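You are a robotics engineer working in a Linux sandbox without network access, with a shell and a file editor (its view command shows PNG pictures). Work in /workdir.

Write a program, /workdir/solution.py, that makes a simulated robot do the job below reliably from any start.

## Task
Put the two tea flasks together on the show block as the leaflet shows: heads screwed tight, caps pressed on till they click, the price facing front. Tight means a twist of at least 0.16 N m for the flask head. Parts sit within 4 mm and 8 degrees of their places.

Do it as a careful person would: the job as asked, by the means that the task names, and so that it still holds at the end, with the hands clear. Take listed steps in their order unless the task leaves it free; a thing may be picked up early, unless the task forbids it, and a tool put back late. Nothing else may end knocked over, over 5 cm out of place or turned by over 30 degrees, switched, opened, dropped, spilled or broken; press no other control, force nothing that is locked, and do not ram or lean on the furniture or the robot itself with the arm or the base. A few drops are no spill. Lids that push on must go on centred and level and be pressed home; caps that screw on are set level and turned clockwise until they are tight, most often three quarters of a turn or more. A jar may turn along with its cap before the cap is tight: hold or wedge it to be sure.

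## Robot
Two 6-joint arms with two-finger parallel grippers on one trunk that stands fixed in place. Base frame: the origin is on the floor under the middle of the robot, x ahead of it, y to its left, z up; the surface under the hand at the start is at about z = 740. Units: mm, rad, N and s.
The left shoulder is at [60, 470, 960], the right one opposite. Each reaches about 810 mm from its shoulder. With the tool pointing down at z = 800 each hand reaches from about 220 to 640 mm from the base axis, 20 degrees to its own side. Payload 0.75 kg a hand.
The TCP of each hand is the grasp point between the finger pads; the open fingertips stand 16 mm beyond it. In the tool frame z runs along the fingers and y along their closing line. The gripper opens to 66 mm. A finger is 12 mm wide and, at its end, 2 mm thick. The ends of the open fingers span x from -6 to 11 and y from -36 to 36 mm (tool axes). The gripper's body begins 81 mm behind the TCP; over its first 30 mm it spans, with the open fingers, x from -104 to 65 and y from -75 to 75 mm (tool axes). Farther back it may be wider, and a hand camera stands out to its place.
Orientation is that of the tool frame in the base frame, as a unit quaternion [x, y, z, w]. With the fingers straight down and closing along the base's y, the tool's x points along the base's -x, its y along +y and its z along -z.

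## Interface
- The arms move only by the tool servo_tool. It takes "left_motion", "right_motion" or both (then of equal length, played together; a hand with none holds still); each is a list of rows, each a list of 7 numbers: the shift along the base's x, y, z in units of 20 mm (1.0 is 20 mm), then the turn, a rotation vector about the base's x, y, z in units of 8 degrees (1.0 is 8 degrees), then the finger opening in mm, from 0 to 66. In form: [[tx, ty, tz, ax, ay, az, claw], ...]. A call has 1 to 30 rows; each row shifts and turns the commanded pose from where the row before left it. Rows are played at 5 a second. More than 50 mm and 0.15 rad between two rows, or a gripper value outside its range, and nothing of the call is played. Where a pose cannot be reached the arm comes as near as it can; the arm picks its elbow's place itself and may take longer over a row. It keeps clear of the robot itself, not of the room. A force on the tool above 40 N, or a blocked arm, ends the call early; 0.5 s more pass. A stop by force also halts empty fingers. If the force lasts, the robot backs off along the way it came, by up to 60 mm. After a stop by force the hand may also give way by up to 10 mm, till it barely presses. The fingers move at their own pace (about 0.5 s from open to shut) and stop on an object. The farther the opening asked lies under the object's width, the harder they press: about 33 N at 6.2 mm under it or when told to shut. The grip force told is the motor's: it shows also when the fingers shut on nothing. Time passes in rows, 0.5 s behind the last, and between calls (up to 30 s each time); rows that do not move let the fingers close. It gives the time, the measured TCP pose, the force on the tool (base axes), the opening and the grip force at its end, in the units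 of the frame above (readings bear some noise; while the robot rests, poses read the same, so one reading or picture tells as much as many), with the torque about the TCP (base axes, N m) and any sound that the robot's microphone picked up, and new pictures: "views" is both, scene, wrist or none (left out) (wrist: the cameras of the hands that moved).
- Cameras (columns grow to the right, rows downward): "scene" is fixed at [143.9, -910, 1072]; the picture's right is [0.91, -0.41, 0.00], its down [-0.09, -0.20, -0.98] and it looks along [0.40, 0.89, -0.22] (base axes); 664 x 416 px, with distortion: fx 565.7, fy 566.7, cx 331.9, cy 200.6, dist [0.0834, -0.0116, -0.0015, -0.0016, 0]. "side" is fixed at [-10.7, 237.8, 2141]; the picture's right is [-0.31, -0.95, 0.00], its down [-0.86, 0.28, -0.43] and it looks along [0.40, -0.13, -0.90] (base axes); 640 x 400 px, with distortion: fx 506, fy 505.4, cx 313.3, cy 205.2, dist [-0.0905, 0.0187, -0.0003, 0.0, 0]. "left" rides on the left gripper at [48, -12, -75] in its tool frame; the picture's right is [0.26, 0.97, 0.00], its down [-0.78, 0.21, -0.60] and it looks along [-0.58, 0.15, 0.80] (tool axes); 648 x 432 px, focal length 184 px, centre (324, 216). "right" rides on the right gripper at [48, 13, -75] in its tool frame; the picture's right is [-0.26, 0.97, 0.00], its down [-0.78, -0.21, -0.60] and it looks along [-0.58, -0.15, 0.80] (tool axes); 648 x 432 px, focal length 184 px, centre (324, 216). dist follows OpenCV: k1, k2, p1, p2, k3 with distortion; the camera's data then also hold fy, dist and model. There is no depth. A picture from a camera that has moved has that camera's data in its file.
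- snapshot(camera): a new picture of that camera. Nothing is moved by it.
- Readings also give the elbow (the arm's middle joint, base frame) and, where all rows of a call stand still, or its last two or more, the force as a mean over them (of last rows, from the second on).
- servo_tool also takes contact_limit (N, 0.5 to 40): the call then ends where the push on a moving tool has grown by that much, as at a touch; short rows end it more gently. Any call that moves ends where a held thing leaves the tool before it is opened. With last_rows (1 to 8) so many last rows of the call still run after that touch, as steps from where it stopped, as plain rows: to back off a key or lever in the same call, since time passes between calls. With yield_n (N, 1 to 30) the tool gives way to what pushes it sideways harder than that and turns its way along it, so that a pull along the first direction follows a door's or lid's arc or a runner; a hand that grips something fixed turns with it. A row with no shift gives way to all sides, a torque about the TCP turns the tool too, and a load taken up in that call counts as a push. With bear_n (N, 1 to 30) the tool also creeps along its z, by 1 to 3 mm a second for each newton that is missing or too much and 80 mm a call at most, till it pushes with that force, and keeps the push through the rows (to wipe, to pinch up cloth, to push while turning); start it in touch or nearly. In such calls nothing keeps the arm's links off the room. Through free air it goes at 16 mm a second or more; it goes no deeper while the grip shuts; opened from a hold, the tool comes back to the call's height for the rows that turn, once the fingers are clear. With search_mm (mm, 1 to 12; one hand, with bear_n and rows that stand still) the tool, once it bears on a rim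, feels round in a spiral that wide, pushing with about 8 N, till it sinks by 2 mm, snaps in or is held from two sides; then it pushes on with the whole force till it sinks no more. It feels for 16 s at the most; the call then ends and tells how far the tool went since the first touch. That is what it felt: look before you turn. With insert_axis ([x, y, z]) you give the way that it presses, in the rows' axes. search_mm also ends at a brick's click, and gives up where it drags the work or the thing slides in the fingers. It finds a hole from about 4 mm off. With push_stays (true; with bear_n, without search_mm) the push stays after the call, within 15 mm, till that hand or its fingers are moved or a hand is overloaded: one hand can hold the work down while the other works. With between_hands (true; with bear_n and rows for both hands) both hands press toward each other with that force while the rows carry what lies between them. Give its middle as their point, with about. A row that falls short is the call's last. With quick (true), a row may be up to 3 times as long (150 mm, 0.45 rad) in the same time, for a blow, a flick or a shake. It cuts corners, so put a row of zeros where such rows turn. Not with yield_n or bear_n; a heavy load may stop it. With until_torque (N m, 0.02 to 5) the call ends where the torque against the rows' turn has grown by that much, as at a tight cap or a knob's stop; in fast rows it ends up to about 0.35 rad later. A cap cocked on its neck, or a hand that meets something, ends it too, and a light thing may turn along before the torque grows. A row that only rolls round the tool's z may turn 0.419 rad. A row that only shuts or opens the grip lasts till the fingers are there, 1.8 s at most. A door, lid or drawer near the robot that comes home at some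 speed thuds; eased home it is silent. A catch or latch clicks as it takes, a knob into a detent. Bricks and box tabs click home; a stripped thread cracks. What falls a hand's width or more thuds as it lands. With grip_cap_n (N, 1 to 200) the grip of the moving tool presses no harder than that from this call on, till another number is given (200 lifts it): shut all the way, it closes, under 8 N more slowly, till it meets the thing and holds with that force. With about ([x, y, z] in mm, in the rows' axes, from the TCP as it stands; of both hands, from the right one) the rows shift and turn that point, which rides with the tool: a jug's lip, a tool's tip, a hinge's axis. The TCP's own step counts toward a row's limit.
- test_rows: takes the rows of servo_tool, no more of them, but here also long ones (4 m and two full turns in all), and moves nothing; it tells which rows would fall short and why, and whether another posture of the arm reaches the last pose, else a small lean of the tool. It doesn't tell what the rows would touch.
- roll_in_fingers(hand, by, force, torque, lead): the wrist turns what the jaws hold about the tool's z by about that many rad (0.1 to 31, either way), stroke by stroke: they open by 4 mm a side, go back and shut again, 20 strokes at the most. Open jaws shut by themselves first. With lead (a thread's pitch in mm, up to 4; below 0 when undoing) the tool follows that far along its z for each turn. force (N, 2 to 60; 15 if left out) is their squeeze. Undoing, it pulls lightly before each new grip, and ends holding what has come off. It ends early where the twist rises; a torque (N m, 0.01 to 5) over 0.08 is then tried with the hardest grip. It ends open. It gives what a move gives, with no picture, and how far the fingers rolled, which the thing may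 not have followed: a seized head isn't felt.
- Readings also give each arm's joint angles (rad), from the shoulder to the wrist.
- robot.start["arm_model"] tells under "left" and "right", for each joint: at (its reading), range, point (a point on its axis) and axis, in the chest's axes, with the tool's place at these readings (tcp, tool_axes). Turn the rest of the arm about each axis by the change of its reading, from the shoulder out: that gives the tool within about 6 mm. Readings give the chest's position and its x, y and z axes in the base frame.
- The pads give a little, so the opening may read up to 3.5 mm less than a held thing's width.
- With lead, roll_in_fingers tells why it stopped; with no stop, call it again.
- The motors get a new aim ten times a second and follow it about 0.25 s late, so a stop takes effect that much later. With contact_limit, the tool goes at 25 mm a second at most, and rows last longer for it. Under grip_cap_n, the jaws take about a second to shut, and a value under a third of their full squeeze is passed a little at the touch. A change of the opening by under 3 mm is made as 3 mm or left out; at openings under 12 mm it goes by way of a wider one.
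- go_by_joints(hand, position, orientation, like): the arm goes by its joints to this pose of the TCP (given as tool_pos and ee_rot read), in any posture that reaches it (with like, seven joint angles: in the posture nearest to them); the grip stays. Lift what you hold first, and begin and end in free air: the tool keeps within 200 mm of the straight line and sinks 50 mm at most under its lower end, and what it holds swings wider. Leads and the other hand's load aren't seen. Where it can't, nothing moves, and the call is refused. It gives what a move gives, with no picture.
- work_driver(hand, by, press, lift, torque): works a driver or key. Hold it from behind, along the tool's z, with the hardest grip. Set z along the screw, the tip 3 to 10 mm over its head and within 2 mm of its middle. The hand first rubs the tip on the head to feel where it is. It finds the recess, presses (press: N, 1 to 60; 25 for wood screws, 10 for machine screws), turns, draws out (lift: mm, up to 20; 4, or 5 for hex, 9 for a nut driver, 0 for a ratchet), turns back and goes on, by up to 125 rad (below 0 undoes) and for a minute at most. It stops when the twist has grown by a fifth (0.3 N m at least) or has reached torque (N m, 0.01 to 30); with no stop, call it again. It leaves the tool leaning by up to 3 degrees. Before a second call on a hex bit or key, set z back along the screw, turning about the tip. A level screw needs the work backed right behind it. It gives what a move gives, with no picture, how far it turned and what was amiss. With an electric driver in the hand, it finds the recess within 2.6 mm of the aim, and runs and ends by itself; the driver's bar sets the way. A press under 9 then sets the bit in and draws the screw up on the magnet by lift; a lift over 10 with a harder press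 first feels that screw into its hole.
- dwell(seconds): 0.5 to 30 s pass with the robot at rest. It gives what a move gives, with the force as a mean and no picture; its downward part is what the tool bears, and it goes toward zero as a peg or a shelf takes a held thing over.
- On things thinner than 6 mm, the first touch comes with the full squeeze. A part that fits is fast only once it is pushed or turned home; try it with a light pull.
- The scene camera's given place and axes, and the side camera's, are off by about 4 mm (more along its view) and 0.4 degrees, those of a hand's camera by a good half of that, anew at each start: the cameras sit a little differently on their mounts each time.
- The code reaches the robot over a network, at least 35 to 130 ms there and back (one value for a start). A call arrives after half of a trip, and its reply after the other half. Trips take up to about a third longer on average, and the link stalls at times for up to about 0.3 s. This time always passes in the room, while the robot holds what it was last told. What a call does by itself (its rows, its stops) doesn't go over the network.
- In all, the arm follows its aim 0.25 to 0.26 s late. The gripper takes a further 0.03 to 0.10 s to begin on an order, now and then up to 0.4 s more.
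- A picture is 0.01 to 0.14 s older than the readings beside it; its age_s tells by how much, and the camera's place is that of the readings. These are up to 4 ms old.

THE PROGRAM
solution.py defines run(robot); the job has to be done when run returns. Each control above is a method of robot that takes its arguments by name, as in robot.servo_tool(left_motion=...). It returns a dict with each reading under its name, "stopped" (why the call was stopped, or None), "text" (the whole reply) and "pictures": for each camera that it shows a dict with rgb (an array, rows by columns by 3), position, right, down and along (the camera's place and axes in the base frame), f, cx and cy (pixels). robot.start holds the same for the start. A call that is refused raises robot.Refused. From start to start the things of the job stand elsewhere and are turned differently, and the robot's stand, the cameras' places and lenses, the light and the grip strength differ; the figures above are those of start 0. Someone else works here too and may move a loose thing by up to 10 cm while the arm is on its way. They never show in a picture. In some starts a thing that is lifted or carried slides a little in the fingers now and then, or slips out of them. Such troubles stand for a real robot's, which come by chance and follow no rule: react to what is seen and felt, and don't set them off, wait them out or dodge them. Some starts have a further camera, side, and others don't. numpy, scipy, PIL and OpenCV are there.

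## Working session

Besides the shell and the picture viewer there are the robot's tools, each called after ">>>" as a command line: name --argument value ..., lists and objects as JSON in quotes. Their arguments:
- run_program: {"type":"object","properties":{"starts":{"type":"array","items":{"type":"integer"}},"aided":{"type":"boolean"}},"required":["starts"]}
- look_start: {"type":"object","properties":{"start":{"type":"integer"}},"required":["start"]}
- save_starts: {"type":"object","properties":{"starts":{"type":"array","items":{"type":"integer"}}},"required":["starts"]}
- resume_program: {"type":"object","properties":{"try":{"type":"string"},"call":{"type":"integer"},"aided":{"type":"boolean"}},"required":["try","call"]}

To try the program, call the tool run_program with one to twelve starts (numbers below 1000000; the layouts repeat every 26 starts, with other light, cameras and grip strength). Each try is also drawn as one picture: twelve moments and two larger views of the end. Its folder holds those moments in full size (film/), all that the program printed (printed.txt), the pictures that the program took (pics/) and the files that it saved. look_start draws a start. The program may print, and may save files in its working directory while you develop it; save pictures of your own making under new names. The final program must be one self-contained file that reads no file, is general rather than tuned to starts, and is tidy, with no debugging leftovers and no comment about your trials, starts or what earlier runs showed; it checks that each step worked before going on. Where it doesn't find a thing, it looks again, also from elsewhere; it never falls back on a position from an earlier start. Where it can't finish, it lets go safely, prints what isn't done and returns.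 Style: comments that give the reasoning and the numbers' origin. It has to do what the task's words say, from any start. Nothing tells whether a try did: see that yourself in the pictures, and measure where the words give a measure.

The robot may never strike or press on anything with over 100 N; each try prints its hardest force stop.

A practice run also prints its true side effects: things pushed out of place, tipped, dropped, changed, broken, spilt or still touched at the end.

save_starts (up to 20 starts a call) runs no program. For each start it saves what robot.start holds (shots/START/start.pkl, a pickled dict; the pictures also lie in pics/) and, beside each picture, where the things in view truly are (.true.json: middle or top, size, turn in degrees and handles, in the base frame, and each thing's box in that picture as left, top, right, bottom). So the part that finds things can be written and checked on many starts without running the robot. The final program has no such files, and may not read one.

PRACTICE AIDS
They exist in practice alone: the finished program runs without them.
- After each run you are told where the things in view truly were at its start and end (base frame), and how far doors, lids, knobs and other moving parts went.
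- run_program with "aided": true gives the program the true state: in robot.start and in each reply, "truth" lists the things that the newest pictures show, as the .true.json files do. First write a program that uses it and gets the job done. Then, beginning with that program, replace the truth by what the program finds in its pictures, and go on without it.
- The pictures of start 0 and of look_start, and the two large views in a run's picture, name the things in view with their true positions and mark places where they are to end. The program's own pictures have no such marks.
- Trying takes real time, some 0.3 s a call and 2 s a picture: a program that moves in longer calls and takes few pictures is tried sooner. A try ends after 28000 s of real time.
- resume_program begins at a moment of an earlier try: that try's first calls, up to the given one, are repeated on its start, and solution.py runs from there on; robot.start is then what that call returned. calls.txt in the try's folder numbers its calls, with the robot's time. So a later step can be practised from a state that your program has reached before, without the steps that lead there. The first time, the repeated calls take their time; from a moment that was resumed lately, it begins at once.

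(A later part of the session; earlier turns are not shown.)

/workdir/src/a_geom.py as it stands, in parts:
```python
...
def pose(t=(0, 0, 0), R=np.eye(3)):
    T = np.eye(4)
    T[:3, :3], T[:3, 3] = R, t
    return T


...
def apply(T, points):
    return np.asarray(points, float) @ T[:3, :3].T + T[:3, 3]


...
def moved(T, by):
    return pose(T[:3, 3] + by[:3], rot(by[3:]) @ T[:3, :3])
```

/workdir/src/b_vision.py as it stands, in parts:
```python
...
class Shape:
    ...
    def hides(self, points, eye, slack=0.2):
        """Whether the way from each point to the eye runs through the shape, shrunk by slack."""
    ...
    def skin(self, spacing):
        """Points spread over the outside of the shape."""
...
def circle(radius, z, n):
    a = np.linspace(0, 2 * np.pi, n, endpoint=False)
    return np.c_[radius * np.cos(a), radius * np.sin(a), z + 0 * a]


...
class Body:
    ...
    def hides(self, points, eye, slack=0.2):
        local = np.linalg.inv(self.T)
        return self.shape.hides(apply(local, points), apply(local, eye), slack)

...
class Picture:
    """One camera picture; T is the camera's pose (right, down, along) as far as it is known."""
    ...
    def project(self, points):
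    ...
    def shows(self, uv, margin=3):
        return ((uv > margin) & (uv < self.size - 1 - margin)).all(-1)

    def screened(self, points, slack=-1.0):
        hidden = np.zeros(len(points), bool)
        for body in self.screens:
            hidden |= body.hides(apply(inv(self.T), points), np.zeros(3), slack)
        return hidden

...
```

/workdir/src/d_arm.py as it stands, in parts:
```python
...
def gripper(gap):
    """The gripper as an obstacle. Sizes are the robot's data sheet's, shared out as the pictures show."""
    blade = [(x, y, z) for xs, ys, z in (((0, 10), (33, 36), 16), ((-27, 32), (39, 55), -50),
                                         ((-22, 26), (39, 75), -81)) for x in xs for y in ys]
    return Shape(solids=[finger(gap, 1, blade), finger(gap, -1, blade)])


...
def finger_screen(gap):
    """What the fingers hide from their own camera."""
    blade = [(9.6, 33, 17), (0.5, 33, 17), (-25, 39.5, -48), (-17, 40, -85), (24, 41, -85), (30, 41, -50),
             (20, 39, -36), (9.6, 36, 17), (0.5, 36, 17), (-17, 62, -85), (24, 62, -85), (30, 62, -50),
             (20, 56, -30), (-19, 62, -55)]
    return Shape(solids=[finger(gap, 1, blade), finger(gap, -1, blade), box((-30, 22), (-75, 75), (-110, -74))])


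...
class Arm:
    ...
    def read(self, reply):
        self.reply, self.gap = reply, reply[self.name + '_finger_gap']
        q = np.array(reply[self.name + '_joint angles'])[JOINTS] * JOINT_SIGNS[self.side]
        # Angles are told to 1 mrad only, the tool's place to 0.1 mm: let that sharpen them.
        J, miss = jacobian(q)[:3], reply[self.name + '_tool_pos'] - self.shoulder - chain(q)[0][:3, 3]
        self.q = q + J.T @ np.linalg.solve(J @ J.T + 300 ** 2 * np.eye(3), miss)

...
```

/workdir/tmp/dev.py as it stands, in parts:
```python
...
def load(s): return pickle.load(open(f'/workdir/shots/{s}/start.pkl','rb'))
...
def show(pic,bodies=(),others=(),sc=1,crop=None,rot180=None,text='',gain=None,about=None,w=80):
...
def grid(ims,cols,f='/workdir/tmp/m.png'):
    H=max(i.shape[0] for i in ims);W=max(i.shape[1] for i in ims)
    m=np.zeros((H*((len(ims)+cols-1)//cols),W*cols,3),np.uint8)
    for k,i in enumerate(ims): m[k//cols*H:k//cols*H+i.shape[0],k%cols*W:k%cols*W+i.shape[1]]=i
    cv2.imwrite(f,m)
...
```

>>> run_program --starts '[38,39,40,41,42,43,44,45,46,47,48,50]' --aided true

```text
start 38: the program ran to its end; ended at 38 s after 20 calls; force stops 0; side effects: none; picture: runs/020_start38/film.png
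truly, at the start (base frame, mm): flask boot middle [407.0, 43.0, 761.0], turned 134.0 degrees; tea flask middle [643.0, 150.0, 813.0], turned -90.0 degrees; tea strainer middle [535.0, 336.0, 773.0], turned -173.0 degrees; carry ring middle [484.0, 125.0, 759.0], turned 0.0 degrees; flask boot middle [441.0, -142.0, 761.0], turned 18.0 degrees; tea flask middle [643.0, -250.0, 813.0], turned -90.0 degrees; tea strainer middle [714.0, -376.0, 773.0], turned 149.0 degrees; carry ring middle [484.0, -225.0, 759.0], turned 0.0 degrees; price sign middle [428.0, -50.0, 772.0], turned -90.0 degrees; flask head middle [643.0, 330.0, 766.0], turned -90.0 degrees; spout cap middle [473.0, 320.0, 757.0], turned -90.0 degrees; flask head middle [625.0, -396.0, 766.0], turned -44.0 degrees; spout cap middle [473.0, -420.0, 757.0], turned -90.0 degrees; blue kit board middle [553.0, -50.0, 750.0], turned -90.0 degrees; show block middle [576.0, -50.0, 760.0], turned -90.0 degrees
truly, at the end (base frame, mm): flask boot middle [407.0, 43.0, 761.0], turned 134.0 degrees; tea flask middle [643.0, 150.0, 813.0], turned -90.0 degrees; tea strainer middle [535.0, 336.0, 773.0], turned -173.0 degrees; carry ring middle [484.0, 125.0, 759.0], turned 0.0 degrees; flask boot middle [441.0, -142.0, 761.0], turned 18.0 degrees; tea flask middle [643.0, -250.0, 813.0], turned -90.0 degrees; tea strainer middle [714.0, -376.0, 773.0], turned 149.0 degrees; carry ring middle [484.0, -225.0, 759.0], turned 0.0 degrees; price sign middle [428.0, -50.0, 772.0], turned -90.0 degrees; flask head middle [643.0, 330.0, 766.0], turned -90.0 degrees; spout cap middle [473.0, 320.0, 757.0], turned -90.0 degrees; flask head middle [625.0, -396.0, 766.0], turned -44.0 degrees; spout cap middle [473.0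, -420.0, 757.0], turned -90.0 degrees; grey tub middle [418.0, -725.0, 760.0], turned -90.0 degrees; security tag middle [248.0, -740.0, 750.0], turned -110.0 degrees; blue kit board middle [553.0, -50.0, 750.0], turned -90.0 degrees

start 39: the program ran to its end; ended at 37 s after 20 calls; force stops 0; side effects: none; picture: runs/020_start39/film.png
truly, at the start (base frame, mm): flask boot middle [384.0, 105.0, 761.0], turned -1.0 degrees; tea flask middle [643.0, 150.0, 813.0], turned -90.0 degrees; tea strainer middle [669.0, 242.0, 773.0], turned 73.0 degrees; carry ring middle [484.0, 125.0, 759.0], turned 0.0 degrees; flask boot middle [499.0, -322.0, 761.0], turned -176.0 degrees; tea flask middle [661.0, -247.0, 813.0], turned -113.0 degrees; tea strainer middle [719.0, -471.0, 773.0], turned -121.0 degrees; carry ring middle [484.0, -225.0, 759.0], turned 0.0 degrees; price sign middle [428.0, -50.0, 772.0], turned -90.0 degrees; flask head middle [636.0, 315.0, 766.0], turned -173.0 degrees; spout cap middle [473.0, 320.0, 757.0], turned -90.0 degrees; flask head middle [643.0, -430.0, 766.0], turned -90.0 degrees; spout cap middle [486.0, -414.0, 757.0], turned -118.0 degrees; blue kit board middle [553.0, -50.0, 750.0], turned -90.0 degrees; show block middle [576.0, -50.0, 760.0], turned -90.0 degrees
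truly, at the end (base frame, mm): flask boot middle [384.0, 105.0, 761.0], turned -1.0 degrees; tea flask middle [643.0, 150.0, 813.0], turned -90.0 degrees; tea strainer middle [669.0, 242.0, 773.0], turned 73.0 degrees; carry ring middle [484.0, 125.0, 759.0], turned 0.0 degrees; flask boot middle [499.0, -322.0, 761.0], turned -176.0 degrees; tea flask middle [661.0, -247.0, 813.0], turned -113.0 degrees; tea strainer middle [719.0, -471.0, 773.0], turned -121.0 degrees; carry ring middle [484.0, -225.0, 759.0], turned 0.0 degrees; price sign middle [428.0, -50.0, 772.0], turned -90.0 degrees; flask head middle [636.0, 315.0, 766.0], turned -173.0 degrees; spout cap middle [473.0, 320.0, 757.0], turned -90.0 degrees; flask head middle [643.0, -430.0, 766.0], turned -90.0 degrees; spout cap middle [486.0, -414.0, 757.0], turned -118.0 degrees; grey tub middle [418.0, -725.0, 760.0], turned -90.0 degrees; security tag middle [248.0, -740.0, 750.0], turned -110.0 degrees; blue kit board middle [553.0, -50.0, 750.0], turned -90.0 degrees

start 40: the program ran to its end; ended at 38 s after 20 calls; force stops 0; side effects: none; picture: runs/020_start40/film.png
truly, at the start (base frame, mm): flask boot middle [385.0, 361.0, 761.0], turned 179.0 degrees; tea flask middle [654.0, 269.0, 813.0], turned 8.0 degrees; tea strainer middle [523.0, 475.0, 773.0], turned 0.0 degrees; carry ring middle [484.0, 225.0, 759.0], turned 0.0 degrees; flask boot middle [389.0, -112.0, 761.0], turned -44.0 degrees; tea flask middle [643.0, -150.0, 813.0], turned -90.0 degrees; tea strainer middle [612.0, -220.0, 773.0], turned -125.0 degrees; carry ring middle [484.0, -125.0, 759.0], turned 0.0 degrees; price sign middle [428.0, 50.0, 772.0], turned -90.0 degrees; flask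 head middle [658.0, 408.0, 766.0], turned -46.0 degrees; spout cap middle [473.0, 420.0, 757.0], turned -90.0 degrees; flask head middle [643.0, -330.0, 766.0], turned -90.0 degrees; spout cap middle [473.0, -320.0, 757.0], turned -90.0 degrees; blue kit board middle [553.0, 50.0, 750.0], turned -90.0 degrees; show block middle [576.0, 50.0, 760.0], turned -90.0 degrees
truly, at the end (base frame, mm): flask boot middle [385.0, 361.0, 761.0], turned 179.0 degrees; tea flask middle [654.0, 269.0, 813.0], turned 8.0 degrees; tea strainer middle [523.0, 475.0, 773.0], turned 0.0 degrees; carry ring middle [484.0, 225.0, 759.0], turned 0.0 degrees; flask boot middle [389.0, -112.0, 761.0], turned -44.0 degrees; tea flask middle [643.0, -150.0, 813.0], turned -90.0 degrees; tea strainer middle [612.0, -220.0, 773.0], turned -125.0 degrees; carry ring middle [484.0, -125.0, 759.0], turned 0.0 degrees; price sign middle [428.0, 50.0, 772.0], turned -90.0 degrees; flask head middle [658.0, 408.0, 766.0], turned -46.0 degrees; spout cap middle [473.0, 420.0, 757.0], turned -90.0 degrees; flask head middle [643.0, -330.0, 766.0], turned -90.0 degrees; spout cap middle [473.0, -320.0, 757.0], turned -90.0 degrees; grey tub middle [418.0, -625.0, 760.0], turned -90.0 degrees; security tag middle [248.0, -640.0, 750.0], turned -110.0 degrees; blue kit board middle [553.0, 50.0, 750.0], turned -90.0 degrees

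start 41: the program ran to its end; ended at 38 s after 20 calls; force stops 0; side effects: none; picture: runs/020_start41/film.png
truly, at the start (base frame, mm): flask boot middle [444.0, 360.0, 761.0], turned 4.0 degrees; tea flask middle [693.0, 150.0, 813.0], turned -90.0 degrees; tea strainer middle [626.0, 322.0, 773.0], turned 117.0 degrees; carry ring middle [534.0, 125.0, 759.0], turned 0.0 degrees; flask boot middle [412.0, -293.0, 758.0], turned 178.0 degrees; tea flask middle [693.0, -250.0, 813.0], turned -90.0 degrees; tea strainer middle [599.0, -307.0, 773.0], turned 94.0 degrees; carry ring middle [534.0, -225.0, 759.0], turned 0.0 degrees; price sign middle [478.0, -50.0, 772.0], turned -90.0 degrees; flask head middle [693.0, 330.0, 766.0], turned -90.0 degrees; spout cap middle [523.0, 320.0, 757.0], turned -90.0 degrees; flask head middle [693.0, -430.0, 766.0], turned -90.0 degrees; spout cap middle [529.0, -438.0, 757.0], turned 54.0 degrees; blue kit board middle [603.0, -50.0, 750.0], turned -90.0 degrees; show block middle [625.0, -50.0, 760.0], turned -90.0 degrees
truly, at the end (base frame, mm): flask boot middle [444.0, 360.0, 761.0], turned 4.0 degrees; tea flask middle [693.0, 150.0, 813.0], turned -90.0 degrees; tea strainer middle [626.0, 322.0, 773.0], turned 117.0 degrees; carry ring middle [534.0, 125.0, 759.0], turned 0.0 degrees; flask boot middle [412.0, -293.0, 758.0], turned 178.0 degrees; tea flask middle [693.0, -250.0, 813.0], turned -90.0 degrees; tea strainer middle [599.0, -307.0, 773.0], turned 94.0 degrees; carry ring middle [534.0, -225.0, 759.0], turned 0.0 degrees; price sign middle [478.0, -50.0, 772.0], turned -90.0 degrees; flask head middle [693.0, 330.0, 766.0], turned -90.0 degrees; spout cap middle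 [523.0, 320.0, 757.0], turned -90.0 degrees; flask head middle [693.0, -430.0, 766.0], turned -90.0 degrees; spout cap middle [529.0, -438.0, 757.0], turned 54.0 degrees; grey tub middle [468.0, -725.0, 760.0], turned -90.0 degrees; security tag middle [298.0, -740.0, 750.0], turned -110.0 degrees; blue kit board middle [603.0, -50.0, 750.0], turned -90.0 degrees

start 42: the program ran to its end; ended at 38 s after 20 calls; force stops 0; side effects: none; picture: runs/020_start42/film.png
truly, at the start (base frame, mm): flask boot middle [367.0, 103.0, 758.0], turned -112.0 degrees; tea flask middle [643.0, 150.0, 813.0], turned -90.0 degrees; tea strainer middle [709.0, 229.0, 773.0], turned 74.0 degrees; carry ring middle [484.0, 125.0, 759.0], turned 0.0 degrees; flask boot middle [302.0, -120.0, 753.0], turned 152.0 degrees; tea flask middle [643.0, -250.0, 813.0], turned -90.0 degrees; tea strainer middle [551.0, -381.0, 773.0], turned 90.0 degrees; carry ring middle [484.0, -225.0, 759.0], turned 0.0 degrees; price sign middle [428.0, -50.0, 772.0], turned -90.0 degrees; flask head middle [643.0, 330.0, 766.0], turned -90.0 degrees; spout cap middle [466.0, 340.0, 757.0], turned -38.0 degrees; flask head middle [649.0, -397.0, 766.0], turned 40.0 degrees; spout cap middle [473.0, -420.0, 757.0], turned -90.0 degrees; blue kit board middle [553.0, -50.0, 750.0], turned -90.0 degrees; show block middle [576.0, -50.0, 760.0], turned -90.0 degrees
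truly, at the end (base frame, mm): flask boot middle [367.0, 103.0, 758.0], turned -112.0 degrees; tea flask middle [643.0, 150.0, 813.0], turned -90.0 degrees; tea strainer middle [709.0, 229.0, 773.0], turned 74.0 degrees; carry ring middle [484.0, 125.0, 759.0], turned 0.0 degrees; flask boot middle [302.0, -120.0, 753.0], turned 152.0 degrees; tea flask middle [643.0, -250.0, 813.0], turned -90.0 degrees; tea strainer middle [551.0, -381.0, 773.0], turned 90.0 degrees; carry ring middle [484.0, -225.0, 759.0], turned 0.0 degrees; price sign middle [428.0, -50.0, 772.0], turned -90.0 degrees; flask head middle [643.0, 330.0, 766.0], turned -90.0 degrees; spout cap middle [466.0, 340.0, 757.0], turned -38.0 degrees; flask head middle [649.0, -397.0, 766.0], turned 40.0 degrees; spout cap middle [473.0, -420.0, 757.0], turned -90.0 degrees; grey tub middle [418.0, -725.0, 760.0], turned -90.0 degrees; blue kit board middle [553.0, -50.0, 750.0], turned -90.0 degrees; show block middle [576.0, -50.0, 760.0], turned -90.0 degrees

start 43: the program ran to its end; ended at 39 s after 20 calls; force stops 0; side effects: none; picture: runs/020_start43/film.png
truly, at the start (base frame, mm): flask boot middle [377.0, 197.0, 760.0], turned -55.0 degrees; tea flask middle [643.0, 250.0, 813.0], turned -90.0 degrees; tea strainer middle [571.0, 464.0, 773.0], turned 80.0 degrees; carry ring middle [484.0, 225.0, 759.0], turned 0.0 degrees; flask boot middle [385.0, -365.0, 761.0], turned 153.0 degrees; tea flask middle [643.0, -150.0, 813.0], turned -90.0 degrees; tea strainer middle [717.0, -365.0, 773.0], turned 39.0 degrees; carry ring middle [484.0, -125.0, 759.0], turned 0.0 degrees; price sign middle [428.0, 50.0, 772.0], turned -90.0 degrees; flask head middle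 [649.0, 379.0, 766.0], turned -128.0 degrees; spout cap middle [458.0, 405.0, 757.0], turned -14.0 degrees; flask head middle [643.0, -330.0, 766.0], turned -90.0 degrees; spout cap middle [473.0, -320.0, 757.0], turned -90.0 degrees; blue kit board middle [553.0, 50.0, 750.0], turned -90.0 degrees; show block middle [575.0, 50.0, 760.0], turned -90.0 degrees
truly, at the end (base frame, mm): flask boot middle [377.0, 197.0, 760.0], turned -55.0 degrees; tea flask middle [643.0, 250.0, 813.0], turned -90.0 degrees; tea strainer middle [571.0, 464.0, 773.0], turned 80.0 degrees; carry ring middle [484.0, 225.0, 759.0], turned 0.0 degrees; flask boot middle [385.0, -365.0, 761.0], turned 153.0 degrees; tea flask middle [643.0, -150.0, 813.0], turned -90.0 degrees; tea strainer middle [717.0, -365.0, 773.0], turned 39.0 degrees; carry ring middle [484.0, -125.0, 759.0], turned 0.0 degrees; price sign middle [428.0, 50.0, 772.0], turned -90.0 degrees; flask head middle [649.0, 379.0, 766.0], turned -128.0 degrees; spout cap middle [458.0, 405.0, 757.0], turned -14.0 degrees; flask head middle [643.0, -330.0, 766.0], turned -90.0 degrees; spout cap middle [473.0, -320.0, 757.0], turned -90.0 degrees; grey tub middle [418.0, -625.0, 760.0], turned -90.0 degrees; security tag middle [248.0, -640.0, 750.0], turned -110.0 degrees; blue kit board middle [553.0, 50.0, 750.0], turned -90.0 degrees

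start 44: the program ran to its end; ended at 37 s after 20 calls; force stops 0; side effects: none; picture: runs/020_start44/film.png
truly, at the start (base frame, mm): flask boot middle [413.0, 237.0, 761.0], turned -1.0 degrees; tea flask middle [660.0, 159.0, 813.0], turned -122.0 degrees; tea strainer middle [715.0, 312.0, 773.0], turned -159.0 degrees; carry ring middle [484.0, 125.0, 759.0], turned 0.0 degrees; flask boot middle [307.0, -142.0, 753.0], turned 72.0 degrees; tea flask middle [660.0, -245.0, 813.0], turned -168.0 degrees; tea strainer middle [714.0, -452.0, 773.0], turned 167.0 degrees; carry ring middle [484.0, -225.0, 759.0], turned 0.0 degrees; price sign middle [428.0, -50.0, 772.0], turned -90.0 degrees; flask head middle [643.0, 330.0, 766.0], turned -90.0 degrees; spout cap middle [473.0, 320.0, 757.0], turned -90.0 degrees; flask head middle [643.0, -430.0, 766.0], turned -90.0 degrees; spout cap middle [473.0, -420.0, 757.0], turned -90.0 degrees; blue kit board middle [553.0, -50.0, 750.0], turned -90.0 degrees; show block middle [576.0, -50.0, 760.0], turned -90.0 degrees
truly, at the end (base frame, mm): flask boot middle [413.0, 237.0, 761.0], turned -1.0 degrees; tea flask middle [660.0, 159.0, 813.0], turned -122.0 degrees; tea strainer middle [715.0, 312.0, 773.0], turned -159.0 degrees; carry ring middle [484.0, 125.0, 759.0], turned 0.0 degrees; flask boot middle [307.0, -142.0, 753.0], turned 72.0 degrees; tea flask middle [660.0, -245.0, 813.0], turned -168.0 degrees; tea strainer middle [714.0, -452.0, 773.0], turned 167.0 degrees; carry ring middle [484.0, -225.0, 759.0], turned 0.0 degrees; price sign middle [428.0, -50.0, 772.0], turned -90.0 degrees; flask head middle [643.0, 330.0, 766.0], turned -90.0 degrees; spout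 cap middle [473.0, 320.0, 757.0], turned -90.0 degrees; flask head middle [643.0, -430.0, 766.0], turned -90.0 degrees; spout cap middle [473.0, -420.0, 757.0], turned -90.0 degrees; grey tub middle [418.0, -725.0, 760.0], turned -90.0 degrees; security tag middle [248.0, -740.0, 750.0], turned -110.0 degrees; blue kit board middle [553.0, -50.0, 750.0], turned -90.0 degrees

start 45: the program ran to its end; ended at 38 s after 20 calls; force stops 0; side effects: none; picture: runs/020_start45/film.png
truly, at the start (base frame, mm): flask boot middle [369.0, 202.0, 758.0], turned -36.0 degrees; tea flask middle [643.0, 200.0, 813.0], turned -90.0 degrees; tea strainer middle [574.0, 233.0, 773.0], turned 148.0 degrees; carry ring middle [484.0, 175.0, 759.0], turned 0.0 degrees; flask boot middle [418.0, -96.0, 761.0], turned -11.0 degrees; tea flask middle [643.0, -200.0, 813.0], turned -90.0 degrees; tea strainer middle [530.0, -253.0, 773.0], turned 101.0 degrees; carry ring middle [484.0, -175.0, 759.0], turned 0.0 degrees; price sign middle [428.0, 0.0, 772.0], turned -90.0 degrees; flask head middle [661.0, 374.0, 766.0], turned -146.0 degrees; spout cap middle [473.0, 370.0, 757.0], turned -90.0 degrees; flask head middle [628.0, -345.0, 766.0], turned -20.0 degrees; spout cap middle [473.0, -322.0, 757.0], turned 54.0 degrees; blue kit board middle [553.0, 0.0, 750.0], turned -90.0 degrees; show block middle [575.0, 0.0, 760.0], turned -90.0 degrees
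truly, at the end (base frame, mm): flask boot middle [369.0, 202.0, 758.0], turned -36.0 degrees; tea flask middle [643.0, 200.0, 813.0], turned -90.0 degrees; tea strainer middle [574.0, 233.0, 773.0], turned 148.0 degrees; carry ring middle [484.0, 175.0, 759.0], turned 0.0 degrees; flask boot middle [418.0, -96.0, 761.0], turned -11.0 degrees; tea flask middle [643.0, -200.0, 813.0], turned -90.0 degrees; tea strainer middle [530.0, -253.0, 773.0], turned 101.0 degrees; carry ring middle [484.0, -175.0, 759.0], turned 0.0 degrees; price sign middle [428.0, 0.0, 772.0], turned -90.0 degrees; flask head middle [661.0, 374.0, 766.0], turned -146.0 degrees; spout cap middle [473.0, 370.0, 757.0], turned -90.0 degrees; flask head middle [628.0, -345.0, 766.0], turned -20.0 degrees; spout cap middle [473.0, -322.0, 757.0], turned 54.0 degrees; grey tub middle [418.0, -675.0, 760.0], turned -90.0 degrees; security tag middle [248.0, -690.0, 750.0], turned -110.0 degrees; blue kit board middle [553.0, 0.0, 750.0], turned -90.0 degrees

start 46: the program ran to its end; ended at 38 s after 20 calls; force stops 0; side effects: none; picture: runs/020_start46/film.png
truly, at the start (base frame, mm): flask boot middle [442.0, 81.0, 761.0], turned 101.0 degrees; tea flask middle [683.0, 166.0, 813.0], turned -49.0 degrees; tea strainer middle [607.0, 218.0, 773.0], turned -173.0 degrees; carry ring middle [534.0, 125.0, 759.0], turned 0.0 degrees; flask boot middle [445.0, -469.0, 761.0], turned 89.0 degrees; tea flask middle [693.0, -250.0, 813.0], turned -90.0 degrees; tea strainer middle [583.0, -416.0, 773.0], turned 75.0 degrees; carry ring middle [534.0, -225.0, 759.0], turned 0.0 degrees; price sign middle [478.0, -50.0, 772.0], turned -90.0 degrees; flask head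 middle [685.0, 366.0, 766.0], turned 22.0 degrees; spout cap middle [538.0, 350.0, 757.0], turned 144.0 degrees; flask head middle [676.0, -446.0, 766.0], turned -111.0 degrees; spout cap middle [523.0, -420.0, 757.0], turned -90.0 degrees; blue kit board middle [603.0, -50.0, 750.0], turned -90.0 degrees
truly, at the end (base frame, mm): flask boot middle [442.0, 81.0, 761.0], turned 101.0 degrees; tea flask middle [683.0, 166.0, 813.0], turned -49.0 degrees; tea strainer middle [607.0, 218.0, 773.0], turned -173.0 degrees; carry ring middle [534.0, 125.0, 759.0], turned 0.0 degrees; flask boot middle [445.0, -469.0, 761.0], turned 89.0 degrees; tea flask middle [693.0, -250.0, 813.0], turned -90.0 degrees; tea strainer middle [583.0, -416.0, 773.0], turned 75.0 degrees; carry ring middle [534.0, -225.0, 759.0], turned 0.0 degrees; price sign middle [478.0, -50.0, 772.0], turned -90.0 degrees; flask head middle [685.0, 366.0, 766.0], turned 22.0 degrees; spout cap middle [538.0, 350.0, 757.0], turned 144.0 degrees; flask head middle [676.0, -446.0, 766.0], turned -111.0 degrees; spout cap middle [523.0, -420.0, 757.0], turned -90.0 degrees; grey tub middle [468.0, -725.0, 760.0], turned -90.0 degrees; security tag middle [298.0, -740.0, 750.0], turned -110.0 degrees; blue kit board middle [603.0, -50.0, 750.0], turned -90.0 degrees

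start 47: the program ran to its end; ended at 38 s after 20 calls; force stops 0; side effects: none; picture: runs/020_start47/film.png
truly, at the start (base frame, mm): flask boot middle [390.0, 398.0, 761.0], turned -1.0 degrees; tea flask middle [643.0, 200.0, 813.0], turned -90.0 degrees; tea strainer middle [603.0, 312.0, 773.0], turned 55.0 degrees; carry ring middle [484.0, 175.0, 759.0], turned 0.0 degrees; flask boot middle [386.0, -218.0, 761.0], turned 152.0 degrees; tea flask middle [643.0, -200.0, 813.0], turned -90.0 degrees; tea strainer middle [535.0, -483.0, 758.0], turned -174.0 degrees; carry ring middle [484.0, -175.0, 759.0], turned 0.0 degrees; price sign middle [428.0, 0.0, 772.0], turned -90.0 degrees; flask head middle [643.0, 380.0, 766.0], turned -90.0 degrees; spout cap middle [473.0, 370.0, 757.0], turned -90.0 degrees; flask head middle [643.0, -380.0, 766.0], turned -90.0 degrees; spout cap middle [487.0, -383.0, 757.0], turned -179.0 degrees; blue kit board middle [553.0, 0.0, 750.0], turned -90.0 degrees; show block middle [575.0, 0.0, 760.0], turned -90.0 degrees
truly, at the end (base frame, mm): flask boot middle [390.0, 398.0, 761.0], turned -1.0 degrees; tea flask middle [643.0, 200.0, 813.0], turned -90.0 degrees; tea strainer middle [603.0, 312.0, 773.0], turned 55.0 degrees; carry ring middle [484.0, 175.0, 759.0], turned 0.0 degrees; flask boot middle [386.0, -218.0, 761.0], turned 152.0 degrees; tea flask middle [643.0, -200.0, 813.0], turned -90.0 degrees; tea strainer middle [535.0, -483.0, 758.0], turned -174.0 degrees; carry ring middle [484.0, -175.0, 759.0], turned 0.0 degrees; price sign middle [428.0, 0.0, 772.0], turned -90.0 degrees; flask head middle [643.0, 380.0, 766.0], turned -90.0 degrees; spout cap middle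 [473.0, 370.0, 757.0], turned -90.0 degrees; flask head middle [643.0, -380.0, 766.0], turned -90.0 degrees; spout cap middle [487.0, -383.0, 757.0], turned -179.0 degrees; grey tub middle [418.0, -675.0, 760.0], turned -90.0 degrees; security tag middle [248.0, -690.0, 750.0], turned -110.0 degrees; blue kit board middle [553.0, 0.0, 750.0], turned -90.0 degrees

start 48: the program ran to its end; ended at 38 s after 20 calls; force stops 0; side effects: none; picture: runs/020_start48/film.png
truly, at the start (base frame, mm): flask boot middle [375.0, 334.0, 759.0], turned -60.0 degrees; tea flask middle [643.0, 250.0, 813.0], turned -90.0 degrees; tea strainer middle [778.0, 350.0, 758.0], turned -84.0 degrees; carry ring middle [484.0, 225.0, 759.0], turned 0.0 degrees; flask boot middle [379.0, -138.0, 760.0], turned 175.0 degrees; tea flask middle [633.0, -150.0, 813.0], turned 82.0 degrees; tea strainer middle [717.0, -256.0, 773.0], turned -70.0 degrees; carry ring middle [484.0, -125.0, 759.0], turned 0.0 degrees; price sign middle [428.0, 50.0, 772.0], turned -90.0 degrees; flask head middle [660.0, 418.0, 766.0], turned -95.0 degrees; spout cap middle [473.0, 420.0, 757.0], turned -90.0 degrees; flask head middle [634.0, -340.0, 766.0], turned -33.0 degrees; spout cap middle [473.0, -320.0, 757.0], turned -90.0 degrees; blue kit board middle [553.0, 50.0, 750.0], turned -90.0 degrees; show block middle [575.0, 50.0, 760.0], turned -90.0 degrees
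truly, at the end (base frame, mm): flask boot middle [375.0, 334.0, 759.0], turned -60.0 degrees; tea flask middle [643.0, 250.0, 813.0], turned -90.0 degrees; tea strainer middle [778.0, 350.0, 758.0], turned -84.0 degrees; carry ring middle [484.0, 225.0, 759.0], turned 0.0 degrees; flask boot middle [379.0, -138.0, 760.0], turned 175.0 degrees; tea flask middle [633.0, -150.0, 813.0], turned 82.0 degrees; tea strainer middle [717.0, -256.0, 773.0], turned -70.0 degrees; carry ring middle [484.0, -125.0, 759.0], turned 0.0 degrees; price sign middle [428.0, 50.0, 772.0], turned -90.0 degrees; flask head middle [660.0, 418.0, 766.0], turned -95.0 degrees; spout cap middle [473.0, 420.0, 757.0], turned -90.0 degrees; flask head middle [634.0, -340.0, 766.0], turned -33.0 degrees; spout cap middle [473.0, -320.0, 757.0], turned -90.0 degrees; grey tub middle [418.0, -625.0, 760.0], turned -90.0 degrees; blue kit board middle [553.0, 50.0, 750.0], turned -90.0 degrees; show block middle [575.0, 50.0, 760.0], turned -90.0 degrees

start 50: the program ran to its end; ended at 39 s after 20 calls; force stops 0; side effects: none; picture: runs/020_start50/film.png
truly, at the start (base frame, mm): flask boot middle [422.0, 326.0, 761.0], turned -120.0 degrees; tea flask middle [643.0, 250.0, 813.0], turned -90.0 degrees; tea strainer middle [543.0, 292.0, 773.0], turned 78.0 degrees; carry ring middle [484.0, 225.0, 759.0], turned 0.0 degrees; flask boot middle [473.0, -225.0, 761.0], turned -90.0 degrees; tea flask middle [643.0, -150.0, 813.0], turned -90.0 degrees; tea strainer middle [578.0, -427.0, 758.0], turned -17.0 degrees; carry ring middle [484.0, -125.0, 759.0], turned 0.0 degrees; price sign middle [428.0, 50.0, 772.0], turned -90.0 degrees; flask head middle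 [643.0, 430.0, 766.0], turned -90.0 degrees; spout cap middle [473.0, 420.0, 757.0], turned -90.0 degrees; flask head middle [643.0, -330.0, 766.0], turned -90.0 degrees; spout cap middle [473.0, -320.0, 757.0], turned -90.0 degrees; blue kit board middle [553.0, 50.0, 750.0], turned -90.0 degrees; show block middle [575.0, 50.0, 760.0], turned -90.0 degrees
truly, at the end (base frame, mm): flask boot middle [422.0, 326.0, 761.0], turned -120.0 degrees; tea flask middle [643.0, 250.0, 813.0], turned -90.0 degrees; tea strainer middle [543.0, 292.0, 773.0], turned 78.0 degrees; carry ring middle [484.0, 225.0, 759.0], turned 0.0 degrees; flask boot middle [473.0, -225.0, 761.0], turned -90.0 degrees; tea flask middle [643.0, -150.0, 813.0], turned -90.0 degrees; tea strainer middle [578.0, -427.0, 758.0], turned -17.0 degrees; carry ring middle [484.0, -125.0, 759.0], turned 0.0 degrees; price sign middle [428.0, 50.0, 772.0], turned -90.0 degrees; flask head middle [643.0, 430.0, 766.0], turned -90.0 degrees; spout cap middle [473.0, 420.0, 757.0], turned -90.0 degrees; flask head middle [643.0, -330.0, 766.0], turned -90.0 degrees; spout cap middle [473.0, -320.0, 757.0], turned -90.0 degrees; grey tub middle [418.0, -625.0, 760.0], turned -90.0 degrees; blue kit board middle [553.0, 50.0, 750.0], turned -90.0 degrees; show block middle [575.0, 50.0, 760.0], turned -90.0 degrees
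```

```bash
cd /workdir; for d in runs/020*; do echo $d $(grep -E 'left|right' $d/dev.txt | awk '{print $4}'); done
```

```text
runs/020_start38 0.81 0.80 0.73 0.74 0.81 0.78 0.73 0.79
runs/020_start39 0.79 0.81 0.76 0.77 0.80 0.78 0.68 0.76
runs/020_start40 0.70 0.76 0.72 0.72 0.73 0.78 0.71 0.66
runs/020_start41 0.72 0.83 0.72 0.73 0.77 0.82 0.75 0.69
runs/020_start42 0.76 0.80 0.73 0.73 0.84 0.84 0.74 0.83
runs/020_start43 0.73 0.76 0.73 0.74 0.74 0.79 0.76 0.76
runs/020_start44 0.82 0.79 0.76 0.79 0.81 0.78 0.73 0.77
runs/020_start45 0.73 0.80 0.70 0.71 0.83 0.83 0.74 0.81
runs/020_start46 0.75 0.77 0.74 0.69 0.77 0.80 0.78 0.74
runs/020_start47 0.77 0.84 0.76 0.83 0.78 0.83 0.75 0.72
runs/020_start48 0.76 0.83 0.71 0.73 0.75 0.78 0.75 0.66
runs/020_start50 0.83 0.84 0.75 0.81 0.83 0.82 0.74 0.77
```

```bash
cd /workdir; cat > tmp/sv.py <<'EOF'
exec(open('/workdir/tmp/dev.py').read())
NAMES={'flask boot':BOOT,'tea flask':FLASK,'carry ring':RING,'tea strainer':STRAINER,'flask head':HEAD,'spout cap':CAP,'price sign':SIGN}
SURVEYS=sorted(glob.glob('/workdir/runs/019_*/survey.pkl')+glob.glob('/workdir/runs/020_*/survey.pkl'),key=lambda f:int(f.split('start')[1].split('/')[0]))
def survey(s):
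    d=pickle.load(open([f for f in SURVEYS if f'start{s}/' in f][0],'rb')); pics=[]
    for v in d['views']:
        p=Picture.__new__(Picture); p.rgb=v['rgb'].astype(np.float32); p.log=np.log(p.rgb+12); p.T=v['T']; p.f=v['f']; p.centre=v['centre']; p.dist=None; p.size=np.array(p.rgb.shape[1::-1])
        side=v['side']; seat=pose((47.7,-12.7*side,-75.45),Rotation.from_euler('ZYX',[90-14.85*side,0,-36.65],degrees=True).as_matrix())
        mount=seat@moved(np.eye(4),v['x'][12:18])
        p.screens=[Body(finger_screen(v['gap']),inv(mount))]; p.side=side
        p.other=[Body(sh,T) for sh,T in zip([LINK,LINK,PALM,gripper(66)],v['other'])]
        pics.append(p)
    th=[]
    for t in d['truth']:
        k=NAMES.get(t['name'])
        if k:
            c=np.array(t['centre'])-d['KIT']; th.append((k,0 if k is SIGN else int(np.sign(c[1])),c,t))
    return pics,th,d['KIT']
STARTS=[int(f.split('start')[1].split('/')[0]) for f in SURVEYS]
if __name__=='__main__' and sys.argv[0].endswith('sv.py'):
    pics,th,_=survey(int(sys.argv[1]))
    grid([show(p,gain=1) for p in pics[4*int(sys.argv[2]):][:4]],2)
EOF
python3 tmp/sv.py 34 0; cp tmp/m.png tmp/m2.png; python3 tmp/sv.py 47 1
```

```text
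(no output)
```

View /workdir/tmp/m2.png

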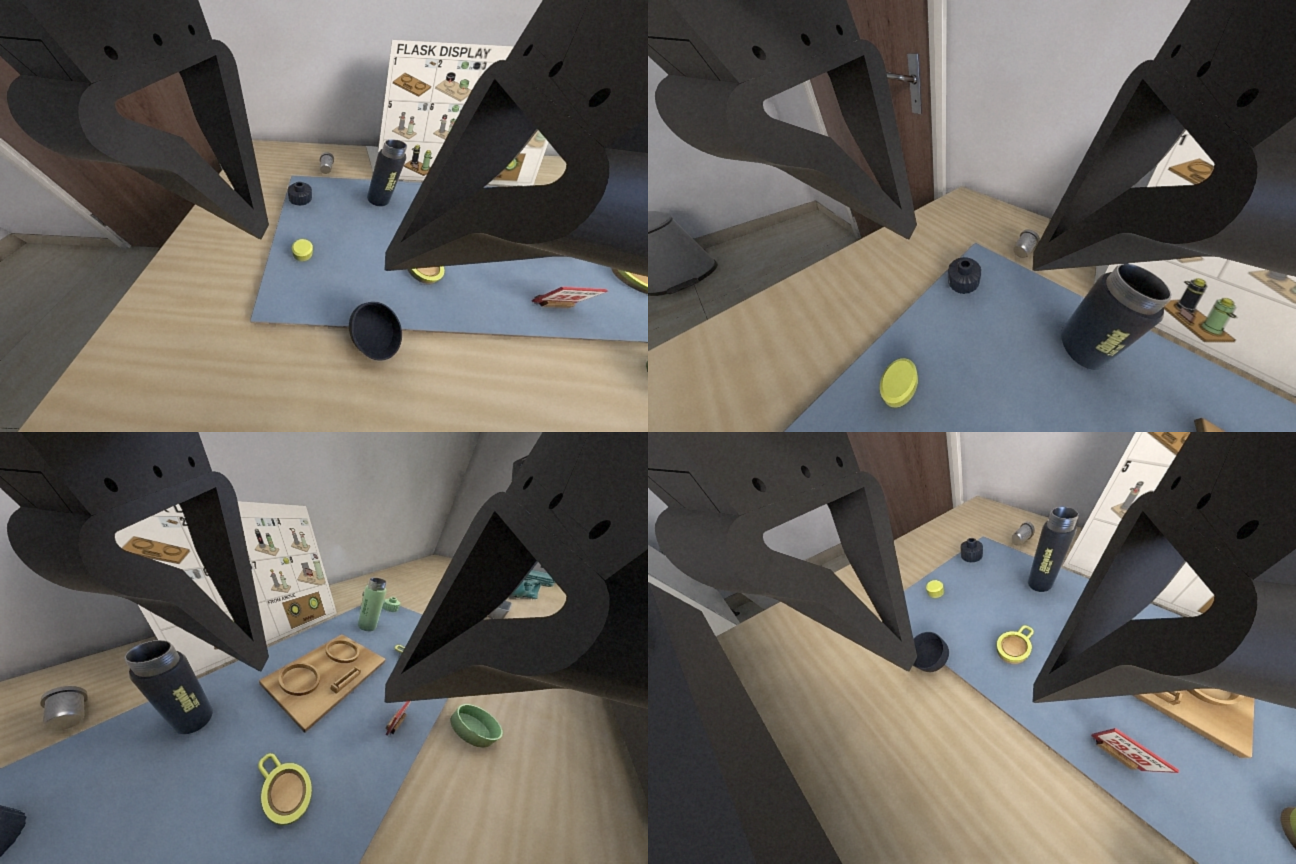

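View /workdir/tmp/m.png

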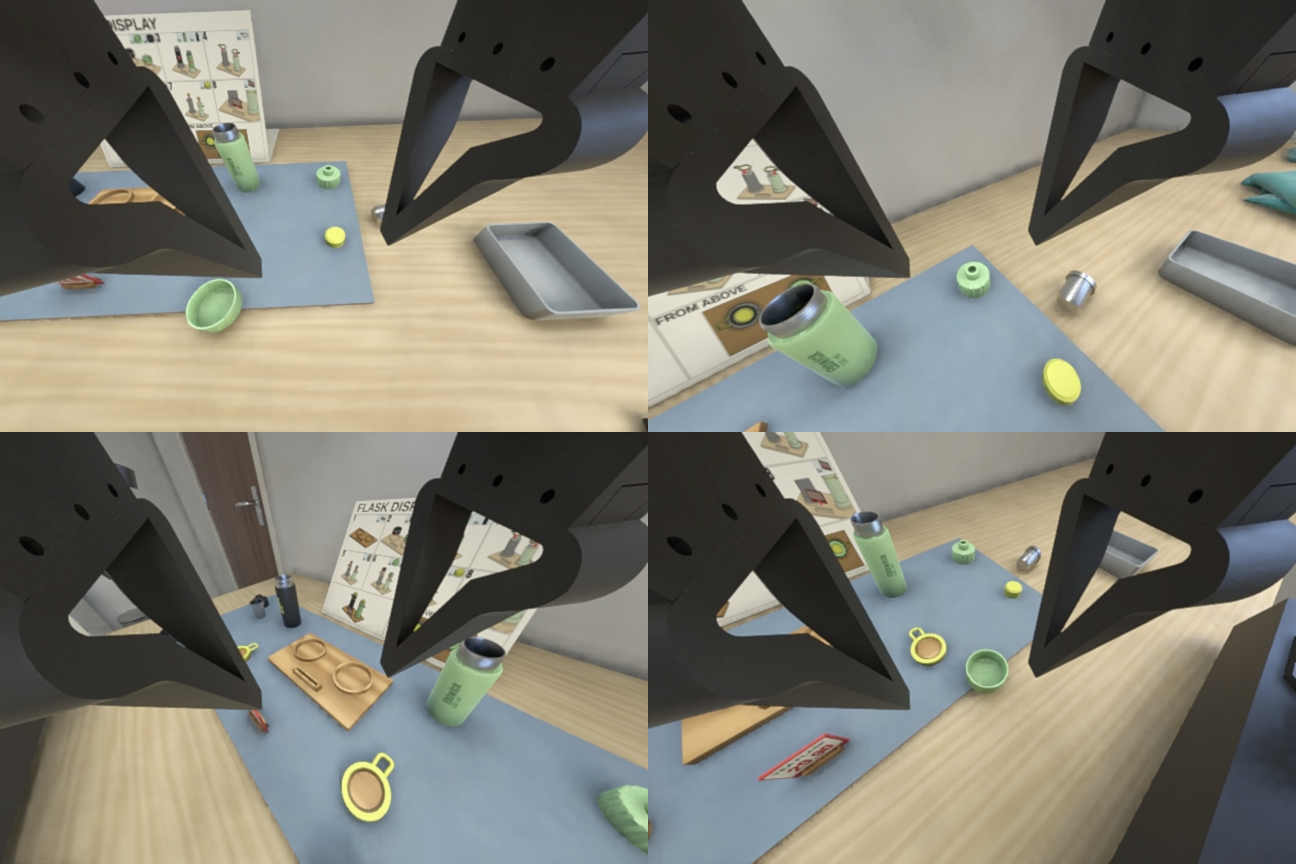

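```bash
cd /workdir; cat > tmp/t16.py <<'EOF'
exec(open('/workdir/tmp/sv.py').read())
def true_pose(k,c,t):
    if t['tilt']>3: return None
    return pose((c[0]-(10.5 if k is RING else 0),c[1],t['foot_top_z'][0]))
im=np.full((900,1400,3),255,np.uint8)
cols={'mat':(255,150,50),'wood':(80,150,200),'black':(0,0,0),'green':(0,170,0),'yellow':(0,220,220),'steel':(200,0,200),'red':(0,0,255)}
rng=np.random.default_rng(0);data={k:[] for k in cols};refs=[]
for s in STARTS:
    pics,th,K=survey(s)
    bodies=[(k,side,Body(k.shape,true_pose(k,c,t))) for k,side,c,t in th if true_pose(k,c,t) is not None]
    for p in pics:
        def sample(P,but=None):
            uv=p.project(P);ok=p.shows(uv)&~p.screened(P,-3)&(np.linalg.norm(P-p.eye,axis=1)<520)
            for b in [x[2] for x in bodies if x[2] is not but]+FITTINGS+[BLOCK]+p.other: ok&=~b.hides(P,p.eye,-3)
            return p.at(p.log,uv[ok])
        mat=sample(np.c_[rng.uniform(-185,140,3000),rng.uniform(-420,420,3000),np.full(3000,748.1)])
        ref=np.median(mat,0);refs.append(np.r_[s,p.side,np.exp(ref)-12])
        P=np.c_[rng.uniform(-330,260,5000),rng.uniform(-560,560,5000),np.full(5000,740.1)];P=P[(P[:,0]<-205)|(P[:,0]>175)|(abs(P[:,1])>445)]
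        data['mat'].append(mat[:60]-ref);data['wood'].append(sample(P)[:60]-ref)
        for k,side,b in bodies:
            col={BOOT:0,FLASK:0,HEAD:0,RING:'yellow',CAP:'yellow',STRAINER:'steel',SIGN:'red'}[k] or ('black' if side>0 else 'green')
            P=k.skin[rng.choice(len(k.skin),25)]
            if k is RING: P=circle(24,5.8,15)
            else: P=P[P[:,2]<105];c=np.array([0,0,k.height/2]);P=c+(P-c)*.7
            data[col].append(sample(apply(b.T,P),b)-ref)
for k,v in data.items():
    v=np.vstack(v);L=v.mean(1);a=v[:,0]-v[:,2];g=v[:,1]-(v[:,0]+v[:,2])/2
    print(k,len(v),'L',np.percentile(L,[1,5,50,95,99]),'r-b',np.percentile(a,[1,5,50,95,99]),'g',np.percentile(g,[1,5,50,95,99]))
    for l,x,y in zip(L[:2500:],a[::max(1,len(v)//2500)],g[::max(1,len(v)//2500)]): cv2.circle(im,(int(100+x*300),int(650-y*700)),1,cols[k],-1)
    for l,x in zip(L[::max(1,len(v)//2500)],a[::max(1,len(v)//2500)]): cv2.circle(im,(int(800+x*300),int(350-l*300)),1,cols[k],-1)
cv2.imwrite('tmp/m.png',im);print(np.array(refs)[:24].round())
EOF
python3 tmp/t16.py
```

```text
mat 11520 L [-0.38 -0.22 -0.    0.1   0.15] r-b [-0.04 -0.03  0.    0.03  0.06] g [-0.02 -0.01 -0.    0.01  0.02]
wood 11520 L [-0.14 -0.02  0.16  0.32  0.39] r-b [0.47 0.52 0.59 0.64 0.66] g [0.02 0.03 0.05 0.07 0.07]
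black 5008 L [-1.92 -1.5  -1.14 -0.58 -0.13] r-b [-0.07 -0.04  0.13  0.5   0.63] g [-0.08 -0.06 -0.03  0.15  0.21]
green 5536 L [-0.76 -0.55 -0.11  0.29  0.35] r-b [0.18 0.24 0.34 0.39 0.43] g [0.17 0.22 0.26 0.33 0.38]
yellow 4873 L [-0.75 -0.35  0.27  0.39  0.41] r-b [0.63 0.75 0.95 1.07 1.09] g [0.17 0.24 0.36 0.43 0.45]
steel 3581 L [-1.71 -1.41 -0.48  0.12  0.63] r-b [-0.04 -0.01  0.12  0.36  0.45] g [-0.04 -0.02 -0.    0.03  0.08]
red 1276 L [-0.94 -0.76 -0.17  0.26  0.38] r-b [0.25 0.31 0.53 1.09 1.22] g [-0.37 -0.31 -0.07  0.02  0.03]
[[ 26.   1.  99. 114. 130.]
 [ 26.   1.  87. 100. 115.]
 [ 26.   1. 106. 122. 139.]
 [ 26.   1.  95. 110. 125.]
 [ 26.  -1. 106. 121. 135.]
 [ 26.  -1.  96. 110. 123.]
 [ 26.  -1.  93. 106. 118.]
 [ 26.  -1.  99. 112. 125.]
 [ 27.   1. 114. 124. 144.]
 [ 27.   1.  97. 106. 123.]
 [ 27.   1. 113. 124. 143.]
 [ 27.   1. 111. 121. 140.]
 [ 27.  -1. 127. 145. 167.]
 [ 27.  -1. 112. 129. 150.]
 [ 27.  -1. 121. 138. 160.]
 [ 27.  -1. 121. 139. 161.]
 [ 28.   1.  93. 114. 132.]
 [ 28.   1.  79.  97. 112.]
 [ 28.   1.  90. 110. 126.]
 [ 28.   1.  90. 111. 128.]
 [ 28.  -1. 114. 127. 138.]
 [ 28.  -1. 122. 135. 148.]
 [ 28.  -1. 123. 137. 150.]
 [ 28.  -1. 120. 133. 145.]]
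```

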